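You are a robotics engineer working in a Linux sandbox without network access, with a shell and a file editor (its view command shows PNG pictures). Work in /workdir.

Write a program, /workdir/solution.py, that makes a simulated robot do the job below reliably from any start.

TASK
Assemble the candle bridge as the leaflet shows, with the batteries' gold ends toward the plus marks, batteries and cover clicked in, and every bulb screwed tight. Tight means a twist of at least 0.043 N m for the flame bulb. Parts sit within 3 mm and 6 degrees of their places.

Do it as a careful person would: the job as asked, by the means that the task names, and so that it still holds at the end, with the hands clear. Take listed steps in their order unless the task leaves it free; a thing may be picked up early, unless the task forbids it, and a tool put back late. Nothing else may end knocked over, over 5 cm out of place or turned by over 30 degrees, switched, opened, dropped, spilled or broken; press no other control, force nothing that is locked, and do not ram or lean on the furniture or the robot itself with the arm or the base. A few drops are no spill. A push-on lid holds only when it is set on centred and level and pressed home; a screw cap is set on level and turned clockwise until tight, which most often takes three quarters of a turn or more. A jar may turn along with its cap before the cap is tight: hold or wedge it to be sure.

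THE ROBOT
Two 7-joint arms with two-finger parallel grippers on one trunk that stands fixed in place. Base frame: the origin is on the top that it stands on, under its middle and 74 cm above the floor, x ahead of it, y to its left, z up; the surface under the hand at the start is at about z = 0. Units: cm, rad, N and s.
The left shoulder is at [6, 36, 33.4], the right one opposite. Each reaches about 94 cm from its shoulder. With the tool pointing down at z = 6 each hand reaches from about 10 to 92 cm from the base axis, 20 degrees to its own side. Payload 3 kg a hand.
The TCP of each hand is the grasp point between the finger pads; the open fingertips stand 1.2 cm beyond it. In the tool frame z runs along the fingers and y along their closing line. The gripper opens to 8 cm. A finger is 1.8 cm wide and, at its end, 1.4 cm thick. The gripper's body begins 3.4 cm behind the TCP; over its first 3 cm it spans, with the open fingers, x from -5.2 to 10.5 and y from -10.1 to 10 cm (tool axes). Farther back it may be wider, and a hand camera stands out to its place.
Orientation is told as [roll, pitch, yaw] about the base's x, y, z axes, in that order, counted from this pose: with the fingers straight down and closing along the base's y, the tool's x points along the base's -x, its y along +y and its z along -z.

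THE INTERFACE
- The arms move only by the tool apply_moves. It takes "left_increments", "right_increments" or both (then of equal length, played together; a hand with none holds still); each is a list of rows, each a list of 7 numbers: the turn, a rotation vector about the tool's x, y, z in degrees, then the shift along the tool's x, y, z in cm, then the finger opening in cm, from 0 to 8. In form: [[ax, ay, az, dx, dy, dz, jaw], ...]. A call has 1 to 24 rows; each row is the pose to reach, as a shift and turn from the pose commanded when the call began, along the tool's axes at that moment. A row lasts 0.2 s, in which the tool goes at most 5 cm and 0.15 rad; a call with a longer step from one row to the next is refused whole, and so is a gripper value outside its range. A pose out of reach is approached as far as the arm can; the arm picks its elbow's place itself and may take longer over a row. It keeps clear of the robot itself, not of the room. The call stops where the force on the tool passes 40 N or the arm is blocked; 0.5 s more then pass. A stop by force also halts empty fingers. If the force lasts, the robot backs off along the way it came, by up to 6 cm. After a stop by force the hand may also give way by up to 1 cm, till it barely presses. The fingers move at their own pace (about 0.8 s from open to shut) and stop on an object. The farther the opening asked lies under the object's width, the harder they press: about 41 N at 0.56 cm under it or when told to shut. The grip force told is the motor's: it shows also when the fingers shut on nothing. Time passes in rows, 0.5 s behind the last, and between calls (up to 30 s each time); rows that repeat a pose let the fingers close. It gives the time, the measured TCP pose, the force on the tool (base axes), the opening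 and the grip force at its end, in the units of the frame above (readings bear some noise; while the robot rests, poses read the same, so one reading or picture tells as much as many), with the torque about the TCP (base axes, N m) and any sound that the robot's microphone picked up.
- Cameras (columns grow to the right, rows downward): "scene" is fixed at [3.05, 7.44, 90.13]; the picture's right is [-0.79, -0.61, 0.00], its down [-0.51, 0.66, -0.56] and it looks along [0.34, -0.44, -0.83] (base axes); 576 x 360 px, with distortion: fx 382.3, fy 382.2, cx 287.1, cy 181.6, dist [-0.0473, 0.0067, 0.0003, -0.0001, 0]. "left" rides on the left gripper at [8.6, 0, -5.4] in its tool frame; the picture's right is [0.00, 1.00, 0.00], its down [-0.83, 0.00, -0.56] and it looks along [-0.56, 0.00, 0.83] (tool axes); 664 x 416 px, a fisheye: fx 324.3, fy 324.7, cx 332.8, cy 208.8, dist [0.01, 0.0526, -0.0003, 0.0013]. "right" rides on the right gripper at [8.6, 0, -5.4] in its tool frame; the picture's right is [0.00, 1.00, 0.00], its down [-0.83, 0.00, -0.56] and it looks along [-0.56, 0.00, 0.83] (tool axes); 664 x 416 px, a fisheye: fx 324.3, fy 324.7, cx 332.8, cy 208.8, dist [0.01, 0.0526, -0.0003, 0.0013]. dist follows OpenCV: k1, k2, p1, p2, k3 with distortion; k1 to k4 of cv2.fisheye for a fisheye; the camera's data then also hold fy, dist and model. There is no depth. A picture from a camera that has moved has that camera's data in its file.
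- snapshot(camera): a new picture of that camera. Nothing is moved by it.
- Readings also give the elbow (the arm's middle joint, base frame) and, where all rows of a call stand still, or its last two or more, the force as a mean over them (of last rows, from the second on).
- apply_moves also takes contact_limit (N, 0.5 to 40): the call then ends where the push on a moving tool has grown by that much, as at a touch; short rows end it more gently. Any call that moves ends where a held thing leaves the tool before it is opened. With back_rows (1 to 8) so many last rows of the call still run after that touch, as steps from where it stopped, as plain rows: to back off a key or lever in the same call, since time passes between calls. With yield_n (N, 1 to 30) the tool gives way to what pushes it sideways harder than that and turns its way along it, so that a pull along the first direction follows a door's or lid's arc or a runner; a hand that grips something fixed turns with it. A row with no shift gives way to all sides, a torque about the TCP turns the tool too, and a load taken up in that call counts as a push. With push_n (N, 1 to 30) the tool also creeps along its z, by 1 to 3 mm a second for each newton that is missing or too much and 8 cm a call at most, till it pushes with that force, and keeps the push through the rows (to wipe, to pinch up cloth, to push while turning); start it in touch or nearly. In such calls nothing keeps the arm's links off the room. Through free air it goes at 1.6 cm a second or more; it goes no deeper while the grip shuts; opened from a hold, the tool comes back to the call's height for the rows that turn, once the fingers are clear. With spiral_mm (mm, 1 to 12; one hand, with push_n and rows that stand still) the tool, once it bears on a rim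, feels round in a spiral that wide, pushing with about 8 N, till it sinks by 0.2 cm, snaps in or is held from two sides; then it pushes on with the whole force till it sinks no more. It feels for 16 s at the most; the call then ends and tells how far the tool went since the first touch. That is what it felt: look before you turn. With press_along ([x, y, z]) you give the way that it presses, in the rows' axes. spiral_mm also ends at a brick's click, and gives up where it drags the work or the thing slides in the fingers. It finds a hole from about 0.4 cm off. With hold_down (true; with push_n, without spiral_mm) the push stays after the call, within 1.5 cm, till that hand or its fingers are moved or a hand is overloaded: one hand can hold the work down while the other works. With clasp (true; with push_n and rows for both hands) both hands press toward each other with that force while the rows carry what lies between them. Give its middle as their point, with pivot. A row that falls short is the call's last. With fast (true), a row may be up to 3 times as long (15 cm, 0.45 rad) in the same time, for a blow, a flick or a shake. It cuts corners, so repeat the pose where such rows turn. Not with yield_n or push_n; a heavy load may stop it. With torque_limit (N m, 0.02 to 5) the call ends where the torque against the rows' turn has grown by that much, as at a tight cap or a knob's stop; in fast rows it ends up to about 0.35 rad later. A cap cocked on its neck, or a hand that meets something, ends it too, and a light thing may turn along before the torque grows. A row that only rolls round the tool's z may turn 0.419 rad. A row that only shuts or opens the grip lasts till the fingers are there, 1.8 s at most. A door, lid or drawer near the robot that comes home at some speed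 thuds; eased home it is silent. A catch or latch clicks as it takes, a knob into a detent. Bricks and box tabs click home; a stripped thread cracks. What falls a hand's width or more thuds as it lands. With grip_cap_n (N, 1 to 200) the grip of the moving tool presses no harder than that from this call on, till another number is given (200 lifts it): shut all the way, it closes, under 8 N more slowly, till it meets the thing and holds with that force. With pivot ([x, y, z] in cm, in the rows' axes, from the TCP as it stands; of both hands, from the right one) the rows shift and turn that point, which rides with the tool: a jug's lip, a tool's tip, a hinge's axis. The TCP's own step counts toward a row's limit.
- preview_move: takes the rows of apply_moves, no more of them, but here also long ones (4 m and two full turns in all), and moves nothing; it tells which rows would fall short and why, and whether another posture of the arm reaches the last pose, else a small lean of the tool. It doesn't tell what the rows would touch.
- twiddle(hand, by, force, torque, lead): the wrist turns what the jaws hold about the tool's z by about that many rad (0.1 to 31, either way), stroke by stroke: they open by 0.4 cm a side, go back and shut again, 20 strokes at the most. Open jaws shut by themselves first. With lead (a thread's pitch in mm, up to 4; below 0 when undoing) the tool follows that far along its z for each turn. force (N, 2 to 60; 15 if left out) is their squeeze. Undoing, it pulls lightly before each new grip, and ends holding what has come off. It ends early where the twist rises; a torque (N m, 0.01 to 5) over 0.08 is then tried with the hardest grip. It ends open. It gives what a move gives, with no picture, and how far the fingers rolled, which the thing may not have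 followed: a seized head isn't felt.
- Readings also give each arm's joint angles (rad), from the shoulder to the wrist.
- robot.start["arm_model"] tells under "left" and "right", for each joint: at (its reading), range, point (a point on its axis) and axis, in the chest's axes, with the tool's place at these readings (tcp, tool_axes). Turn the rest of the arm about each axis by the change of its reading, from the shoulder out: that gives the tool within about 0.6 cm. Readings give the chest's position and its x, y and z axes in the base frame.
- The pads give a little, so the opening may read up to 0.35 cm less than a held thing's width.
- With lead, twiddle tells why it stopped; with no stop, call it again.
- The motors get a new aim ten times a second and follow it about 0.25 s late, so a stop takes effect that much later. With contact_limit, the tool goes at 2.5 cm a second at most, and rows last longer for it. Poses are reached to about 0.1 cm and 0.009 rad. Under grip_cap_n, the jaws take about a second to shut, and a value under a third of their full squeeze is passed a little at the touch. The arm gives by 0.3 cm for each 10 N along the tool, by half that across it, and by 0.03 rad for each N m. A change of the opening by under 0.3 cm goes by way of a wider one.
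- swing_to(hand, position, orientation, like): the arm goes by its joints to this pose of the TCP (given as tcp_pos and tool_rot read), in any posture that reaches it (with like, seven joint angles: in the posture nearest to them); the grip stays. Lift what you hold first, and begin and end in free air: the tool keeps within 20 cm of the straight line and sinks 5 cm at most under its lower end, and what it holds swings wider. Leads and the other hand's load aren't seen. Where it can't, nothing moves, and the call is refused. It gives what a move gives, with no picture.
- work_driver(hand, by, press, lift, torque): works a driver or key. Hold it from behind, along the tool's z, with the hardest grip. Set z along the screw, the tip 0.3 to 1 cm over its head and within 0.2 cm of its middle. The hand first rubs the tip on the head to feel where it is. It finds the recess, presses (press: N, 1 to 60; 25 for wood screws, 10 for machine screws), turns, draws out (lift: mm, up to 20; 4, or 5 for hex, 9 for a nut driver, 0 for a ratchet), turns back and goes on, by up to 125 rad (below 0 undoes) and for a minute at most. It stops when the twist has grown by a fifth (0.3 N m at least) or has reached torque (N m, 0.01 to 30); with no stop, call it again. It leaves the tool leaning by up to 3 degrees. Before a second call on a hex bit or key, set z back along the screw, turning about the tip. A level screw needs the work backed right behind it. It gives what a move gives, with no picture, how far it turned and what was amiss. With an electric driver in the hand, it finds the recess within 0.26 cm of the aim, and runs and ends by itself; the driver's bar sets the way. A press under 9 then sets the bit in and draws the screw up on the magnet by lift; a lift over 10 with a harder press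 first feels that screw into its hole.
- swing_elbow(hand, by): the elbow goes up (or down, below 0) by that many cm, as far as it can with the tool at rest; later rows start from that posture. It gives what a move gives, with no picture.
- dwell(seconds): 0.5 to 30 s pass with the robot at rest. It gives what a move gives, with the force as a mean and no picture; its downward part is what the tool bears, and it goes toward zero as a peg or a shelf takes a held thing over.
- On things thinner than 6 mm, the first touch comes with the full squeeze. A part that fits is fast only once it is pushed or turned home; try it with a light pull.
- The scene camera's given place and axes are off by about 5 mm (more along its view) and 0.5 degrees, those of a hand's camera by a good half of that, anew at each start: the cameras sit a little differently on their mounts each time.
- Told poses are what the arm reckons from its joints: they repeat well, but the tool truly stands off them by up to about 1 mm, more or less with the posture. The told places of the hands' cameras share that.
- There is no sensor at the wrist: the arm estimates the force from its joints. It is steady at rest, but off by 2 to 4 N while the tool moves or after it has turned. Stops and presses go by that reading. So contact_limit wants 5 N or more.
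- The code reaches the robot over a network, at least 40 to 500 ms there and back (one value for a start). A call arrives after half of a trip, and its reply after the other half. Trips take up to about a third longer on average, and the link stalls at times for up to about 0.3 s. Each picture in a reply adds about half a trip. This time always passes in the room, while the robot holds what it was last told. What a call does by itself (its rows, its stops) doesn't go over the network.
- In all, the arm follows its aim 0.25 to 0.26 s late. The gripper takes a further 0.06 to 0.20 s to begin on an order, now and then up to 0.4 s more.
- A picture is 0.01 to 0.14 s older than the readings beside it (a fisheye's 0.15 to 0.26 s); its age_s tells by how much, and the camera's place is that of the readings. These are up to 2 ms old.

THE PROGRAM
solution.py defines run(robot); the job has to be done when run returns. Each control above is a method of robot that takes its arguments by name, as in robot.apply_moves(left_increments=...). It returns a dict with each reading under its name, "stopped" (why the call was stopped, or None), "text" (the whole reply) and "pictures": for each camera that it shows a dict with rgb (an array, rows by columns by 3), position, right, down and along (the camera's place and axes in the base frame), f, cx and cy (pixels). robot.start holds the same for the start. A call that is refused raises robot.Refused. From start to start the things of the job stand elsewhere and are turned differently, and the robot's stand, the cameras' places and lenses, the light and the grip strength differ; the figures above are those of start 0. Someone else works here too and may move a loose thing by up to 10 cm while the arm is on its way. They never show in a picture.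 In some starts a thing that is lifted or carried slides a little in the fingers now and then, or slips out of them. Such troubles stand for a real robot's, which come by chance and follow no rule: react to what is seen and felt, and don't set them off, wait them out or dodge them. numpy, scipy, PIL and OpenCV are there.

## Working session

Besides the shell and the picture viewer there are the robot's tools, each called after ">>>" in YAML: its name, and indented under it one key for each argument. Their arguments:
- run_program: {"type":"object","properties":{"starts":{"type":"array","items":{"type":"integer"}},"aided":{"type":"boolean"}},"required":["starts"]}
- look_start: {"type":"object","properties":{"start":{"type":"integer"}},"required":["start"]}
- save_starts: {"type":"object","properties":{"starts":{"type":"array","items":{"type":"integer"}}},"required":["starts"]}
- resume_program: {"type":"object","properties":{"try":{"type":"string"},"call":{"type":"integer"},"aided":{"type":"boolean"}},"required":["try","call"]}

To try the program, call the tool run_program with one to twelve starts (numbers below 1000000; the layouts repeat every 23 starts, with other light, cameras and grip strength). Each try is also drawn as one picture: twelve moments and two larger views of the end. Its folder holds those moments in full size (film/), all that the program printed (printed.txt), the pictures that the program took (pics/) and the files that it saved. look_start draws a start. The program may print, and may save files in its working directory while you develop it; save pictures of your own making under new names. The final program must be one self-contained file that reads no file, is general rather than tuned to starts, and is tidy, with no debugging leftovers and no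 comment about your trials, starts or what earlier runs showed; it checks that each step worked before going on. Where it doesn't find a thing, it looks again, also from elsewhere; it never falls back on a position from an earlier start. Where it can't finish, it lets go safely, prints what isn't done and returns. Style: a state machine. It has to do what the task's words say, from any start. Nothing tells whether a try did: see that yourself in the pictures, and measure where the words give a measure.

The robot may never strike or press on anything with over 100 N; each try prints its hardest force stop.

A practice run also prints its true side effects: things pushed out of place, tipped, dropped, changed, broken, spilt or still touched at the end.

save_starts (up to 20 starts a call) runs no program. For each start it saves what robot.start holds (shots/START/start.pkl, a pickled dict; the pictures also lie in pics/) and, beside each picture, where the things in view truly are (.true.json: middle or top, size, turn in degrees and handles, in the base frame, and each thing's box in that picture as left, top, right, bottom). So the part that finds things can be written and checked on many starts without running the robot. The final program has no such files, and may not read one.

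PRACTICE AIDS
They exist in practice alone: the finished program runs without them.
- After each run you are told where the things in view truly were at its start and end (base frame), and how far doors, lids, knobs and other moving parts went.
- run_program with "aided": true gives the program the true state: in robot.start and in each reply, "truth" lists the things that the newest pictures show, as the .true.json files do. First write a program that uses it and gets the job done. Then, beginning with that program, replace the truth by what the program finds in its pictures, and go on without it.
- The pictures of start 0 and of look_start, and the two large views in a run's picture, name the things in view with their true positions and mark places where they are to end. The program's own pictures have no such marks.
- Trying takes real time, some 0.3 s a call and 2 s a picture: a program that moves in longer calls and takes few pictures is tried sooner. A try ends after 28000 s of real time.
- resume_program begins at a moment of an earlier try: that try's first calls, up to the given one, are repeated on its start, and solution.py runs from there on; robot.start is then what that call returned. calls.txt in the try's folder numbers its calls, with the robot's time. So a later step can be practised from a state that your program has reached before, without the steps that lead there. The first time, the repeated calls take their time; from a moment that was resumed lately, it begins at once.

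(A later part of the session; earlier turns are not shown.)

```bash
cd /workdir && ls src dev && wc -l src/* && cat src/a_head.py src/b_kin.py
```

```text
dev:
ba.pkl
ba.py
ba2.py
ba3.py
ba4.py
cal0.pkl
cal1.pkl
cal10.pkl
cal11.pkl
cal12.pkl
cal13.pkl
cal14.pkl
cal15.pkl
cal16.pkl
cal17.pkl
cal18.pkl
cal19.pkl
cal2.pkl
cal20.pkl
cal21.pkl
cal22.pkl
cal3.pkl
cal4.pkl
cal5.pkl
cal6.pkl
cal7.pkl
cal8.pkl
cal9.pkl
cam.py
col.py
e1.py
e10.py
e11.py
e12.py
e13.py
e2.py
e3.py
e4.py
e5.py
e6.py
e7.py
e8.py
e9.py
ed.py
lib.py
mk.sh
mont.py
mounts.pkl
ortho.py
pad.py
pad2.py
pad3.py
rect.py
showlog.py
sl.py
t1.py
t10.py
t11.py
t12.py
t13.py
t14.py
t15.py
t16.py
t17.py
t18.py
t19.py
t2.py
t20.py
t21.py
t22.py
t23.py
t24.py
t25.py
t3.py
t4.py
t5.py
t6.py
t7.py
t8.py
t9.py
tr.py
world0.pkl
world1.pkl
world10.pkl
world11.pkl
world12.pkl
world13.pkl
world14.pkl
world15.pkl
world16.pkl
world17.pkl
world18.pkl
world19.pkl
world2.pkl
world20.pkl
world21.pkl
world22.pkl
world3.pkl
world4.pkl
world5.pkl
world6.pkl
world7.pkl
world8.pkl
world9.pkl
xl.py
xlib.py

src:
a_head.py
b_kin.py
c2_hand.py
c_shapes.py
d_view.py
e_find.py
f_table.py
g_scene.py
h_plan.py
  128 src/a_head.py
  121 src/b_kin.py
   30 src/c2_hand.py
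  142 src/c_shapes.py
  281 src/d_view.py
  120 src/e_find.py
   63 src/f_table.py
   98 src/g_scene.py
  281 src/h_plan.py
 1264 total
"""Assembles the candle bridge: batteries, cover, drip rings, sleeves and bulbs, in the leaflet's order.

All lengths are in cm and all places in the base frame, unless a name or a comment says otherwise.
"""
import functools
import itertools
from collections import namedtuple

import cv2
import numpy as np
from scipy import ndimage
from scipy.sparse import csgraph
from scipy.spatial import ConvexHull
from scipy.spatial.transform import Rotation

HANDS = ("left", "right")
UP = np.array([0.0, 0.0, 1.0])
TOOL_DOWN = np.diag([-1.0, 1.0, -1.0])


# ---------------------------------------------------------------- geometry

def vec(*values):
    return np.array(values, float)


def dot(a, b):
    return np.einsum("...i,...i", a, b)


def norm(v):
    return np.sqrt(dot(v, v))


def cross(a, b):
    return a[..., [1, 2, 0]] * b[..., [2, 0, 1]] - a[..., [2, 0, 1]] * b[..., [1, 2, 0]]


def unit(v):
    return v / (norm(v)[..., None] + 1e-12)


def wrap(angle):
    return (angle + np.pi) % (2 * np.pi) - np.pi


def turn(axis, angle):
    """Rotation matrices about one unit axis, for one angle or an array of them."""
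    k = cross(np.eye(3), axis)
    angle = np.asarray(angle, float)[..., None, None]
    return np.eye(3) + np.sin(angle) * k + (1 - np.cos(angle)) * (k @ k)


def from_rotvec(v):
    return Rotation.from_rotvec(v).as_matrix()


def to_rotvec(R):
    return Rotation.from_matrix(R).as_rotvec()


def tool_axes(yaw, pitch=0.0, roll=0.0):
    """The tool's axes; a pitch below zero leans the hand toward its camera's side."""
    return turn(UP, yaw) @ turn(vec(0, 1, 0), pitch) @ turn(vec(1, 0, 0), roll) @ TOOL_DOWN


class Pose(namedtuple("Pose", "p R")):
    """A place and axes."""

    def apply(self, points):
        return np.asarray(points, float) @ self.R.T + self.p

    def local(self, points):
        return (np.asarray(points, float) - self.p) @ self.R

    def times(self, other):
        return Pose(self.apply(other.p), self.R @ other.R)

    def inverse(self):
        return Pose(-self.p @ self.R, self.R.T)

    def shifted(self, by):
        return Pose(self.p + by, self.R)

    def raised(self, by):
        return self.shifted(by * UP)

    def backed(self, by):
        return self.shifted(-by * self.R[:, 2])

    def rolled(self, by):
        return Pose(self.p, self.R @ turn(UP, by))

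    def at_height(self, z):
        return self.raised(z - self.p[2])

    def nudged(self, step):
        """Shifted by step[:3] and turned about its own origin by step[3:], in the outer axes."""
        return Pose(self.p + step[:3], from_rotvec(step[3:]) @ self.R)

    def toward(self, other, share):
        return Pose(self.p + share * (other.p - self.p), self.R @ from_rotvec(share * to_rotvec(self.R.T @ other.R)))

    def gap(self, other):
        """Distance and angle to another pose."""
        return norm(other.p - self.p), norm(to_rotvec(self.R.T @ other.R))


def level_pose(x, y, z, yaw):
    return Pose(vec(x, y, z), turn(UP, yaw))


def line(poses, step=3.0):
    """Poses at short steps along the straight lines through the given ones, without the first."""
    between = []
    for a, b in zip(poses, poses[1:]):
        distance, angle = a.gap(b)
        count = int(max(distance / step, angle / 0.13)) + 1
        between += [a.toward(b, (i + 1) / count) for i in range(count)]
    return between


def stacked(poses):
    return np.array([pose.p for pose in poses]), np.array([pose.R for pose in poses])


def heading(direction):
    return np.arctan2(direction[1], direction[0])


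# ---------------------------------------------------------------- arm kinematics

def angle_about(axis, a, b):
    """The turn about an axis that takes the direction of a to that of b."""
    return np.arctan2(dot(cross(a, b), axis), dot(a, b) - dot(a, axis) * dot(b, axis))


def two_turns(first, second, a, b, sign):
    """Angles for which turn(first) @ turn(second) takes a to b; the two axes are at right angles."""
    normal = cross(first, second)
    along_first, along_second = dot(b, first), dot(a, second)
    rest = dot(a, a) - along_first ** 2 - along_second ** 2
    middle = (along_first[..., None] * first + along_second[..., None] * second
              + sign * np.sqrt(np.maximum(rest, 0))[..., None] * normal)
    return angle_about(first, middle, b), angle_about(second, a, middle), rest >= 0


def rotate(R, v):
    return np.einsum("...ij,...j->...i", R, v)


class Arm:
    """Forward and inverse kinematics of one arm, from the model that the robot tells."""

    def __init__(self, model, chest):
        self.at = np.array(model["at"])
        self.low, self.high = np.array(model["range"]).T
        self.points = chest.apply(model["point"])
        self.axes = unit(np.array(model["axis"]) @ chest.R.T)
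        u, _, vt = np.linalg.svd(chest.R @ np.array(model["tool_axes"]).T)
        self.tool = Pose(chest.apply(model["tcp"]), u @ vt)
        self.shoulder = self.points[0]

    def joints(self, q):
        """Places and axes of the seven joints, and the tool's place and axes, for postures q."""
        R = np.broadcast_to(np.eye(3), q.shape[:-1] + (3, 3))
        t = np.zeros(q.shape[:-1] + (3,))
        places, axes = [], []
        for i in range(7):
            places.append(rotate(R, self.points[i]) + t)
            axes.append(rotate(R, self.axes[i]))
            R = R @ turn(self.axes[i], q[..., i] - self.at[i])
            t = places[-1] - rotate(R, self.points[i])
        return np.stack(places, -2), np.stack(axes, -2), rotate(R, self.tool.p) + t, R @ self.tool.R

    def postures(self, p, R, last):
        """Postures [4 branches, ..., 7] that give the tool pose (p, R) with the last joint at `last`,
        and which of them exist."""
        w, c, shoulder, wrist = self.axes, self.points, self.shoulder, self.points[4]
        whole = R @ self.tool.R.T
        forearm = whole @ turn(w[6], self.at[6] - last)
        reach = p + rotate(whole, c[6] - self.tool.p) + rotate(forearm, wrist - c[6]) - shoulder
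        a, b = wrist - c[3], shoulder - c[3]
        cosine = (a @ a + b @ b - dot(reach, reach)) / (2 * norm(a) * norm(b))
        folded = angle_about(w[3], a, b)
        d4 = folded - np.sign(folded) * np.arccos(np.clip(cosine, -1, 1))
        back = -rotate(np.swapaxes(forearm, -1, -2), reach)
        bent = rotate(turn(w[3], -d4), b) - a
        found, valid = [], []
        for wrist_sign in (1, -1):
            d5, d6, exists = two_turns(w[4], w[5], back, bent, wrist_sign)
            upper = forearm @ turn(w[5], -d6) @ turn(w[4], -d5) @ turn(w[3], -d4)
            for shoulder_sign in (1, -1):
                d1, d2, _ = two_turns(w[0], w[1], np.broadcast_to(w[2], reach.shape), rotate(upper, w[2]), shoulder_sign)
                d3 = angle_about(w[2], w[1], rotate(turn(w[1], -d2) @ turn(w[0], -d1) @ upper, w[1]))
                q = self.at + np.stack([d1, d2, d3, d4, d5, d6, np.broadcast_to(last - self.at[6], d1.shape)], -1)
                middle = (self.low + self.high) / 2
                q = middle + wrap(q - middle)
                found.append(q)
                valid.append(exists & (np.abs(cosine) < 1))
        return np.array(found), np.array(valid)

    def strain(self, q, least=0.04):
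        """How awkward the postures are; endless for those at a joint's end or with the elbow straight."""
        margin = np.minimum(np.minimum(q - self.low, self.high - q).min(-1), q[..., 3] - 0.55)
        cost = q ** 2 @ vec(0.03, 0, 0.25, 0, 0.25, 0, 0) + 6 * np.maximum(0.4 - margin, 0) ** 2
        return np.where(margin > least, cost, np.inf)

    def choices(self, p, R):
        """Postures [pose, choice, 7] for the poses, and their strain."""
        q, exists = self.postures(p[:, None], R[:, None], np.linspace(self.low[6], self.high[6], 60)[1:-1])
        return np.hstack(q), np.hstack(np.where(exists, self.strain(q), np.inf))

    def easiest(self, p, R):
        q, strain = self.choices(p, R)
        return q[np.arange(len(p)), strain.argmin(1)], strain.min(1)

    def others(self, pose, count=4):
        """Yields the next easiest postures for a pose that differ clearly from the easiest and from each other."""
        (q,), (strain,) = self.choices(*stacked([pose]))
        for _ in range(count):
            strain[norm(q - q[strain.argmin()]) < 0.6] = np.inf
            if np.isfinite(strain.min()):
                yield q[strain.argmin()]

    def pose(self, q):
        return Pose(*self.joints(q)[2:])

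    def follow(self, q, poses):
        """The postures that the arm takes along the poses, moving its joints as little as it can,
        and whether it gets through."""
        track, misses = [], []
        for pose in poses:
            for _ in range(2):
                places, axes, p, R = self.joints(q)
                gains = np.hstack([cross(axes, p - places) / 30, axes])
                error = np.hstack([(pose.p - p) / 30, cross(R.T, pose.R.T).sum(0) / 2])
                q = q + gains @ np.linalg.solve(gains.T @ gains + 1e-4 * np.eye(6), error)
            track.append(q)
            misses.append(norm(error))
        return np.array(track), max(misses) < 0.03 and np.isfinite(self.strain(np.array(track))).all()

    def balls(self, q):
        """Middles and radii of balls that fill the arm from the elbow to the hand."""
        places, axes, p, R = self.joints(q)
        elbow, wrist, bulge = places[..., 3, :], places[..., 4, :], 6 * axes[..., 5, :]
        middles = [elbow, (elbow + wrist) / 2, wrist, wrist + bulge, wrist - bulge, p - 15 * R[..., 2], p - 22 * R[..., 2]]
        return np.stack(middles, -2), vec(8, 7, 6, 5, 5, 4.8, 5)
```

```bash
cd /workdir && cat src/c_shapes.py src/c2_hand.py
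```

```text
# ---------------------------------------------------------------- shapes

class Solid:
    """A convex body of one colour, with points along its edges and over its faces."""

    def __init__(self, corners, colour=None, spacing=0.5):
        corners = np.asarray(corners, float)
        hull = ConvexHull(corners)
        self.colour = colour
        self.corners = corners[hull.vertices]
        self.middle, self.half = (corners.min(0) + corners.max(0)) / 2, np.ptp(corners, axis=0) / 2
        self.radius = norm(corners - self.middle).max()
        self.planes = np.unique(hull.equations.round(5) + 0.0, axis=0)
        normals = hull.equations[:, :3]
        edges = []
        for face, neighbours in enumerate(hull.neighbors):
            for other in neighbours[(neighbours > face) & (normals[neighbours] @ normals[face] < 0.9999)]:
                a, b = corners[np.intersect1d(hull.simplices[face], hull.simplices[other])]
                count = max(1, round(norm(b - a) / spacing))
                edges += [[a + (b - a) * (i + 0.5) / count, unit(b - a), normals[face], normals[other]]
                          for i in range(count)]
        self.edges = np.array(edges)
        triangles = corners[hull.simplices]
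        areas = norm(cross(triangles[:, 1] - triangles[:, 0], triangles[:, 2] - triangles[:, 0])) / 2
        count = int(areas.sum() / spacing ** 2) + 1
        faces = np.searchsorted(np.cumsum(areas), (np.arange(count) + 0.5) * areas.sum() / count)
        shares = np.random.default_rng(0).dirichlet([1, 1, 1], count)
        self.skin = np.stack([np.einsum("nk,nkj->nj", shares, triangles[faces]), normals[faces]], 1)

    def distance(self, points):
        """How far the points lie outside, at the least; below zero inside."""
        return (self.planes[:, :3] @ points.T + self.planes[:, 3:]).max(0)

    def hides(self, points, eye, margin):
        """Whether the body, grown by the margin, stands between each point and the eye."""
        rate = self.planes[:, :3] @ (eye - points).T + 1e-12
        crossing = (margin - self.planes[:, 3:] - self.planes[:, :3] @ points.T) / rate
        return np.where(rate < 0, crossing, 0).max(0) < np.where(rate > 0, crossing, 1).min(0)


def box(xs, ys, zs, colour=None, spacing=0.5):
    return Solid(list(itertools.product(xs, ys, zs)), colour, spacing)


def lathe(profile, colour=None, at=(0.0, 0.0), spacing=0.35, sides=24):
    """A round body along z, from pairs of height and radius."""
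    angles = np.arange(sides) * 2 * np.pi / sides
    return Solid([[at[0] + r * np.cos(a), at[1] + r * np.sin(a), z] for z, r in profile for a in angles], colour, spacing)


def rod(radius, low, high, colour=None, **options):
    return lathe([(low, radius), (high, radius)], colour, **options)


def evenly(rows, count):
    """So many rows, with their points (the first entry of each) as far apart as can be."""
    chosen, gaps = [], np.full(len(rows), np.inf)
    for _ in range(count):
        chosen.append(gaps.argmax())
        gaps = np.minimum(gaps, norm(rows[:, 0] - rows[chosen[-1], 0]))
    return rows[chosen]


class Kind:
    """The shape of a sort of thing, in its own frame; z is the axis of the round ones."""

    def __init__(self, name, solids, is_round=False):
        self.name, self.solids, self.is_round = name, solids, is_round
        self.corners = np.concatenate([solid.corners for solid in solids])
        self.radius = norm(self.corners).max()
        self.edges = np.concatenate([solid.edges for solid in solids])
        self.edge_colours = np.concatenate([[solid.colour or ""] * len(solid.edges) for solid in solids])
        self.skin = np.concatenate([solid.skin for solid in solids])
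        self.probes = {}
        for colour in dict.fromkeys(solid.colour for solid in solids if solid.colour):
            skin = evenly(np.concatenate([solid.skin for solid in solids if solid.colour == colour]), 20)
            edges = evenly(self.edges[self.edge_colours == colour], 20)
            self.probes[colour] = skin[:, 0] - 0.2 * skin[:, 1], edges[:, 0] + 0.9 * unit(edges[:, 2] + edges[:, 3])


def in_line(rays, middle, radius):
    """Whether unit rays from the origin pass through a ball."""
    return (rays @ middle) ** 2 > middle @ middle - radius ** 2


class Thing:
    """One thing of a kind, at a pose."""

    def __init__(self, kind, pose):
        self.kind, self.pose = kind, pose
        self.set_aside = 0

    @property
    def axis(self):
        return self.pose.R[:, 2]

    @property
    def foot(self):
        return self.pose.apply(self.kind.corners)[:, 2].min()

    def distance(self, points, within=4.0):
        """Distance of the points from the thing, told only up to `within`."""
        local = self.pose.R.T @ (points - self.pose.p).T
        result = np.full(len(points), within, float)
        for solid in self.kind.solids:
            near = np.flatnonzero((np.abs(local - solid.middle[:, None]) < solid.half[:, None] + within).all(0))
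            result[near] = np.minimum(result[near], solid.distance(local[:, near].T))
        return result

    def hides(self, points, eye, margin=0.0):
        points, eye = self.pose.local(points), self.pose.local(eye)
        rays, hidden = unit(points - eye), np.zeros(len(points), bool)
        for solid in self.kind.solids:
            near = in_line(rays, solid.middle - eye, solid.radius + margin)
            if near.any():
                hidden[near] |= solid.hides(points[near], eye, margin)
        return hidden


# The bridge's frame: x toward the plus marks, y from the battery box toward the posts, z up from the table.
POSTS = [vec(x, 3.5, 14.8 - 2.2 * abs(x) / 6) for x in (-12, 12, -6, 6, 0)]
POST_LENGTH = 7.0
BOX_Y = -3.6

BRIDGE = Kind("bridge", [
    box((-5.75, 5.75), (BOX_Y - 1.62, BOX_Y + 1.62), (1.2, 2.12), "black"),
    box((-16, 16), (-6.5, 6.5), (0, 1.2), "white", 0.8),
    *[box((x - 0.15, x + 0.15), (BOX_Y - 1.28, BOX_Y + 1.28), (2.12, 3.0), "black") for x in (-5.63, 0, 5.63)],
    *[box((x - 3, x + 3), (1, 6), (1.2, top - POST_LENGTH), "white", 0.8) for x, _, top in POSTS],
    *[rod(0.73, top - POST_LENGTH, top - 1.2, at=(x, y), spacing=0.7, sides=16) for x, y, top in POSTS],
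    *[rod(0.73, top - 1.2, top, "gold", at=(x, y), spacing=0.5, sides=16) for x, y, top in POSTS],
    *[rod(0.46, top - 0.02, top + 0.02, at=(x, y), sides=12) for x, y, top in POSTS]])
BATTERY = Kind("battery", [rod(1.29, 0.96, 2.39, "gold"), rod(1.29, -2.39, 0.96, "green")], True)
COVER = Kind("cover", [box((-6.2, 6.2), (-2, 2), (-1.55, 1.55), "blue"),
                       box((-6.0, 6.0), (-0.42, 0.42), (1.5, 1.58), "gold")])
RING = Kind("drip ring", [rod(1.95, -0.53, 0.53, "gold", sides=32), rod(0.8, -0.55, 0.55)], True)
SLEEVE = Kind("sleeve", [rod(1.1, -2.9, 2.9, "red"), rod(0.8, -2.92, 2.92)], True)
BULB = Kind("bulb", [lathe([(-1.5, 0.55), (-1.1, 0.84), (-0.6, 1.0), (-0.1, 1.02), (0.5, 0.96), (1.3, 0.68), (2.0, 0.38),
                            (2.65, 0.06)], "amber", spacing=0.3, sides=20),
                     rod(0.38, -2.6, -1.5, sides=12)], True)

# One finger, with the face of its pad at y = 0.
FINGER = [box((-0.9, 0.9), (0, 1.45), (-0.55, 1.2)),
          Solid([[x, y, z] for x in (-1.0, 1.0) for y, z in ((0.9, -0.5), (1.5, -0.5), (1.9, -2.2), (2.7, -2.0))]),
          box((-1.05, 1.05), (0.8, 2.7), (-3.4, -2.0))]
# The straight edges of its dark pad that the hand's camera sees: start, end and the way out of the pad.
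PAD_EDGES = np.array([[(0.884, 0.2, 0.918), (0.884, 0.7, 0.918), (0, 0, 1)],
                      [(0.884, 0.95, 0.8), (0.884, 0.95, -0.4), (0, 1, 0)],
                      [(0.7, 0.812, -0.625), (-0.6, 0.812, -0.625), (0, 1, 0)],
                      [(-0.796, 0.15, -0.625), (-0.796, 0.6, -0.625), (-1, 0, 0)]])
# The gripper's body: the slab with its thicker middle, a block at its back, and the camera on its bar.
PALM = [box((-1.95, 1.95), (-10.1, 10.1), (-10.3, -3.4), spacing=0.8),
        Solid([[a * x, b * y, z] for a in (1, -1) for b in (1, -1)
               for x, y, z in ((1.95, 5.5, -4), (2.7, 3, -4), (1.95, 7.5, -10.3), (3.15, 3, -10.3))], spacing=0.9),
        box((-5.2, -2.7), (-1.7, 1.7), (-8, -4.4), spacing=0.9),
        box((7.3, 10.6), (-1.5, 1.5), (-8, -4.4), spacing=0.9), box((2.7, 7.3), (-0.6, 0.6), (-10.3, -6.5), spacing=1.2)]


def outside(solids):
    """Points all over the solids."""
    return np.concatenate([points for solid in solids for points in (solid.corners, solid.edges[:, 0], solid.skin[:, 0])])


PALM_POINTS = evenly(outside(PALM)[:, None], 700)[:, 0]
FINGER_POINTS = np.vstack([FINGER[0].corners, evenly(outside(FINGER)[:, None], 70)[:, 0]])


def finger_points(opening):
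    points = FINGER_POINTS + vec(0, opening / 2, 0)
    return np.vstack([points, points * vec(1, -1, 1)])
```

```bash
cd /workdir && cat src/d_view.py
```

```text
# ---------------------------------------------------------------- pictures

# Hue (degrees) and saturation of each colour once the table's tint is taken out: none, full, full, none.
COLOURS = {
    "red": ((-16, -8, 9, 15), (0.35, 0.48, 1.0, 1.1)),
    "gold": ((37, 40.5, 60, 75), (0.2, 0.33, 1.0, 1.1)),
    "amber": ((33.5, 36, 40.5, 43), (0.25, 0.36, 0.6, 0.72)),
    "dark wood": ((0, 5, 23, 27), (0.12, 0.2, 1.0, 1.1)),
    "green": ((115, 130, 156, 168), (0.25, 0.34, 1.0, 1.1)),
    "blue": ((222, 229, 245, 260), (0.12, 0.2, 1.0, 1.1)),
    "mat": ((95, 120, 165, 185), (0.08, 0.14, 1.0, 1.1)),
    "blue mat": ((200, 212, 240, 255), (0.12, 0.18, 1.0, 1.1)),
    "grey": ((-50, -45, 325, 330), (-0.2, -0.1, 0.14, 0.22)),
}


def ramp(values, corners):
    return np.interp(values, corners, (0, 1, 1, 0)).astype(np.float32)


def table_tint(rgb):
    """The colour of the bright, nearly grey surface that fills most of a picture."""
    pixels = rgb[:int(0.67 * len(rgb)):4, ::4].reshape(-1, 3) + 1.0
    logs = np.log(pixels)
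    tints = logs - logs.mean(1, keepdims=True)
    bright = (pixels.mean(1) >= np.median(pixels.mean(1))) & (pixels.max(1) < 250)
    tint = np.zeros(3)
    for width in (0.3, 0.08):
        alike = bright & (norm(tints - tint) < width)
        if alike.any():
            tint = np.median(tints[alike], 0)
    return tint


class Camera:
    """A hand's fisheye camera: its lens, its tint, and how it sits on the tool."""

    def __init__(self, picture, tool):
        u, _, vt = np.linalg.svd(np.array([picture["right"], picture["down"], picture["along"]]).T)
        self.told = self.mount = tool.inverse().times(Pose(vec(*picture["position"]), u @ vt))
        self.focal, self.centre = vec(picture["f"], picture["fy"]), vec(picture["cx"], picture["cy"])
        angles = np.linspace(0, 1.6, 800)
        self.lens = angles, angles * np.polyval([*picture["dist"][::-1], 1], angles ** 2)
        self.tints = []


class View:
    """A picture from a hand's camera."""

    def __init__(self, rgb, camera, tool, opening):
        self.rgb, self.camera, self.tool, self.opening = rgb, camera, tool, opening
        self.smooth = cv2.GaussianBlur(rgb.astype(np.float32), (0, 0), 0.8)

    @property
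    def pose(self):
        return self.tool.times(self.camera.mount)

    def project(self, points):
        q = self.pose.local(points)
        off_axis = norm(q[..., :2]) + 1e-9
        bent = np.interp(np.arctan2(off_axis, q[..., 2]), *self.camera.lens)
        return q[..., :2] * (bent / off_axis)[..., None] * self.camera.focal + self.camera.centre

    def on_level(self, pixels, z):
        """Where the rays of the pixels meet a level plane."""
        m = (pixels - self.camera.centre) / self.camera.focal
        angle = np.interp(norm(m), *self.camera.lens[::-1])[..., None]
        rays = np.concatenate([unit(m) * np.sin(angle), np.cos(angle)], -1) @ self.pose.R.T
        return self.pose.p + rays * (z - self.pose.p[2]) / np.minimum(rays[..., 2:], -0.05)

    @functools.lru_cache(maxsize=72)
    def colour(self, name):
        """How much each pixel is of the named colour, from 0 to 1."""
        if name == "open":
            return self.past_fingers()
        if name == "hsv":
            hsv = cv2.cvtColor(self.smooth * np.exp(-np.median(self.camera.tints, 0)).astype(np.float32), cv2.COLOR_RGB2HSV)
            hsv[..., 0] = (hsv[..., 0] + 40) % 360 - 40
            hsv[..., 2] /= np.percentile(hsv[::4, ::4, 2], 85)
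            return hsv
        hue, saturation, value = np.moveaxis(self.colour("hsv"), -1, 0)
        if name == "glare":
            return ramp(self.smooth[..., :2].min(-1), (232, 246, 300, 301))
        if name == "black":
            return ramp(value, (-2, -1, 0.33, 0.48)) * ramp(saturation, (-2, -1, 0.14, 0.24))
        if name == "white":
            return ramp(value, (0.35, 0.5, 9, 10)) * self.colour("grey")
        if name == "things":
            return 1 - np.maximum.reduce([self.colour(bare) for bare in ("grey", "mat", "blue mat")])
        hues, saturations = COLOURS[name]
        share = ramp(hue, hues) * ramp(saturation, saturations)
        return np.maximum(share, 0.8 * self.colour("glare")) if name == "gold" else share

    def past_fingers(self):
        """1 where the picture shows the room, 0 where it shows the gripper."""
        height, width = self.rgb.shape[:2]
        mask = np.ones((height, width), np.uint8)
        for side, solid in itertools.product((1, -1), FINGER):
            corners = (solid.corners + vec(0, self.opening / 2, 0)) * vec(1, side, 1)
            cv2.fillConvexPoly(mask, cv2.convexHull(self.project(self.tool.apply(corners)).round().astype(np.int32)), 0)
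        palm = self.project(self.tool.apply([[2.0, y, -3.4] for y in np.linspace(-10, 10, 21)]))
        cv2.fillPoly(mask, [np.vstack([palm, [[width + 99, height + 99], [-99, height + 99]]]).astype(np.int32)], 0)
        return cv2.erode(mask, np.ones((7, 7), np.uint8), borderValue=0).astype(np.float32)

    @staticmethod
    def sample(image, pixels):
        count = pixels.size // 2
        grid = np.zeros((count // 256 + 1, 256, 2), np.float32)
        grid.reshape(-1, 2)[:count] = pixels.reshape(-1, 2)
        values = cv2.remap(image, grid, None, cv2.INTER_LINEAR)
        return values.reshape(-1, *image.shape[2:])[:count].reshape(*pixels.shape[:-1], *image.shape[2:])

    def colour_at(self, name, points):
        return self.sample(self.colour(name), self.project(points))

    def colours_at(self, names, pixels):
        """Each row of pixels is looked up in its own colour."""
        shares = np.zeros(pixels.shape[:-1])
        for name in set(names.tolist()) - {""}:
            shares[names == name] = self.sample(self.colour(name), pixels[names == name])
        return shares

    def shows(self, points, others=(), margin=0.1):
        visible = self.colour_at("open", points) > 0.5
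        eye = self.pose.p
        rays = unit(points - eye)
        for other in others:
            near = visible & in_line(rays, other.pose.p - eye, other.kind.radius + margin)
            if near.any():
                visible[near] = ~other.hides(points[near], eye, margin)
        return visible


# ---------------------------------------------------------------- fitting shapes to pictures

class Trace:
    """The contrast that a picture has across edges expected at `points`, up to `span` pixels either way."""

    def __init__(self, view, points, tangents, outward, colours, span):
        self.view, self.points = view, points
        pixels = view.project(points)
        slopes = (view.project(points[:, None] + 0.01 * np.eye(3)) - pixels[:, None]) / 0.01
        along = unit(np.einsum("nk,nkj->nj", tangents, slopes))
        normals = along[:, ::-1] * vec(1, -1)
        normals *= np.where(dot(np.einsum("nkj,nj->nk", slopes, normals), outward) < 0, -1, 1)[:, None]
        self.gains = np.einsum("nkj,nj->nk", slopes, normals)
        self.pixels, self.normals, self.span = pixels, normals, span
        offsets = np.arange(-span - 2, span + 2.1, 0.5)
        lines = pixels[:, None] + offsets[:, None] * normals[:, None]
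        profile = sum(view.sample(view.smooth, lines + aside * along[:, None]) for aside in (-1, 0, 1)) / 3
        change = profile[:, 6:-2] - profile[:, 2:-6]
        brightness = change.mean(-1, keepdims=True)
        slope = norm(0.6 * brightness + 1.5 * (change - brightness))
        contrast = slope / (profile[:, 4:-4].mean(-1) + 60)
        share = view.colours_at(colours, lines)
        self.coloured = colours != ""
        self.drop = share[:, :-8] - share[:, 8:]
        self.strength = contrast / (contrast + 0.12) * (1 + 0.7 * self.drop)
        self.offsets = offsets[4:-4]
        before, middle, after = slope[:, :-2], slope[:, 1:-1], slope[:, 2:]
        self.peaks = np.where((middle > before) & (middle >= after), self.strength[:, 1:-1], 0)
        self.places = self.offsets[1:-1] + np.clip(0.25 * (before - after) / np.minimum(before - 2 * middle + after, -1e-6), -0.5, 0.5)

    def match(self, expected, window):
        """The place and strength of the best edge near each expected offset."""
        merit = self.peaks * np.exp(-0.5 * ((self.places - expected[:, None]) / window) ** 2)
        best = np.arange(len(merit)), merit.argmax(1)
        return self.places[best], np.where(merit[best] > 0.01, self.peaks[best], 0)

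    def support(self, expected):
        """The mean strength at the expected offsets, for each row of them."""
        columns = np.clip(2 * (expected + self.span) + 0.5, 0, len(self.offsets) - 1).astype(int)
        return self.strength.take(columns + len(self.offsets) * np.arange(len(self.points))).mean(-1)


def trace(view, thing, others=(), span=4):
    """The edges that the view should show of the thing; None if there are too few."""
    if not view.colour_at("open", thing.pose.apply(thing.kind.edges[::7, 0])).any():
        return None
    eye = view.pose.p
    points, tangents, first, second = np.moveaxis(thing.kind.edges @ thing.pose.R.T, 1, 0)
    points = points + thing.pose.p
    toward = unit(eye - points)
    facing = dot(first, toward) > 0, dot(second, toward) > 0
    outline = facing[0] != facing[1]
    chosen = (outline | (facing[0] & (dot(first, second) < 0.5))) & (norm(cross(tangents, toward)) > 0.3)
    chosen[chosen] = view.shows(points[chosen], others)
    chosen[chosen] = ~thing.hides(points[chosen], eye, -0.03)
    if chosen.sum() < 8:
        return None
    colours = np.where(outline, thing.kind.edge_colours, "")
    return Trace(view, points[chosen], tangents[chosen], (first + second)[chosen], colours[chosen], span)


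def motion_gains(found, about):
    """Pixels by which each edge moves for a shift (3 columns) and a turn about a point (3 more)."""
    return np.hstack([found.gains, cross(found.points - about, found.gains)])


def search(traces, gains, rounds=4, count=300):
    """The step, in units of its spread, that lays the edges on the most contrast."""
    random = np.random.default_rng(0)
    best = np.zeros(gains[0].shape[1])
    weights = unit(np.array([len(found.points) for found in traces], float)) ** 2
    for width in 0.45 ** np.arange(rounds):
        steps = best + width * np.vstack([np.zeros_like(best), random.normal(size=(count, len(best)))])
        merit = sum(weight * found.support(steps @ gain.T) for weight, found, gain in zip(weights, traces, gains))
        best = steps[np.argmax(merit - 0.003 * dot(steps, steps))]
    return best


def solve(traces, gains, step, prior=0.0, windows=(2.5, 1.8, 1.3, 1.0)):
    """The least-squares step onto the nearest edges; `prior` is the step that is expected beforehand."""
    gain = np.vstack(gains)
    trust = np.concatenate([np.full(len(g), 4 / (1 + len(g) / 40)) for g in gains])
    for window in windows:
        places, strengths = np.hstack([found.match(g @ step, window) for found, g in zip(traces, gains)])
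        weights = trust * strengths ** 2 / (1 + ((places - gain @ step) / (0.5 * window)) ** 2)
        step = np.linalg.solve(gain.T * weights @ gain + np.eye(len(step)), gain.T * weights @ places + prior)
    return step


def fit(thing, views, spread, others=(), span=8, rough=True):
    """Moves the thing onto its edges in the views; `spread` is how far it may be off in shift and turn."""
    spread = vec(*spread)
    moved = np.zeros(6)
    for reach in ((span, 4) if rough else (4, 3)):
        traces = [found for found in (trace(view, thing, others, reach) for view in views) if found]
        if not traces:
            return False
        gains = [motion_gains(found, thing.pose.p) * spread for found in traces]
        step = solve(traces, gains, search(traces, gains) if rough else np.zeros(6), -moved)
        thing.pose = thing.pose.nudged(step * spread)
        moved, rough = moved + step, False
    return True


def pad_trace(view, span):
    """The edges of the two dark pads."""
    edges = []
    for mirror, (start, end, outward) in itertools.product((vec(1, 1, 1), vec(1, -1, 1)), PAD_EDGES):
        edges += [np.array([point + vec(0, view.opening / 2, 0), unit(end - start), outward]) * mirror
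                  for point in np.linspace(start, end, 8)]
    points, tangents, outward = np.moveaxis(np.array(edges) @ view.tool.R.T, 1, 0)
    return Trace(view, points + view.tool.p, tangents, outward, np.array(["black"] * len(edges)), span)


def mount_gains(found):
    """Pixels by which each edge moves for a shift and a turn of the camera on its tool."""
    return -(motion_gains(found, found.view.pose.p).reshape(-1, 3) @ found.view.tool.R).reshape(-1, 6)


def calibrate(views, bridge):
    """Sets each camera's mount so that the pads and the bridge appear where they do."""
    mount_spread, arm_spread = np.repeat([0.25, 0.005], 3), np.repeat([0.04, 0.001], 3)
    bridge_spread = vec(0.5, 0.5, 0.1, 0, 0, 0.02)
    cameras = list({view.camera: None for view in views})
    for camera in cameras:
        traces = [pad_trace(view, 24) for view in views if view.camera is camera][:4]
        step = search(traces, [0.2 * mount_gains(found)[:, :3] for found in traces], rounds=5, count=2000)
        camera.mount = camera.mount.shifted(0.2 * step)
    fit(bridge, views, bridge_spread, span=12)
    moved = np.zeros((1 + len(cameras) + len(views), 6))
    for windows in ((4, 3, 2), (2, 1.4, 1), (1.4, 1)):
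        traces, gains = [], []
        for number, view in enumerate(views, 1 + len(cameras)):
            for found, on_bridge in ((pad_trace(view, 5), False), (trace(view, bridge, span=5), True)):
                if found:
                    gain = np.zeros((len(found.points), *moved.shape))
                    gain[:, 0] = on_bridge * bridge_spread * motion_gains(found, bridge.pose.p)
                    gain[:, 1 + cameras.index(view.camera)] = mount_spread * mount_gains(found)
                    gain[:, number] = on_bridge * arm_spread * mount_gains(found)
                    traces.append(found)
                    gains.append(gain.reshape(len(gain), -1))
        steps = solve(traces, gains, np.zeros(moved.size), -moved.ravel(), windows).reshape(-1, 6)
        moved[:1 + len(cameras)] += steps[:1 + len(cameras)]
        bridge.pose = bridge.pose.nudged(steps[0] * bridge_spread)
        for camera, step in zip(cameras, steps[1:]):
            camera.mount = camera.mount.nudged(step * mount_spread)
```

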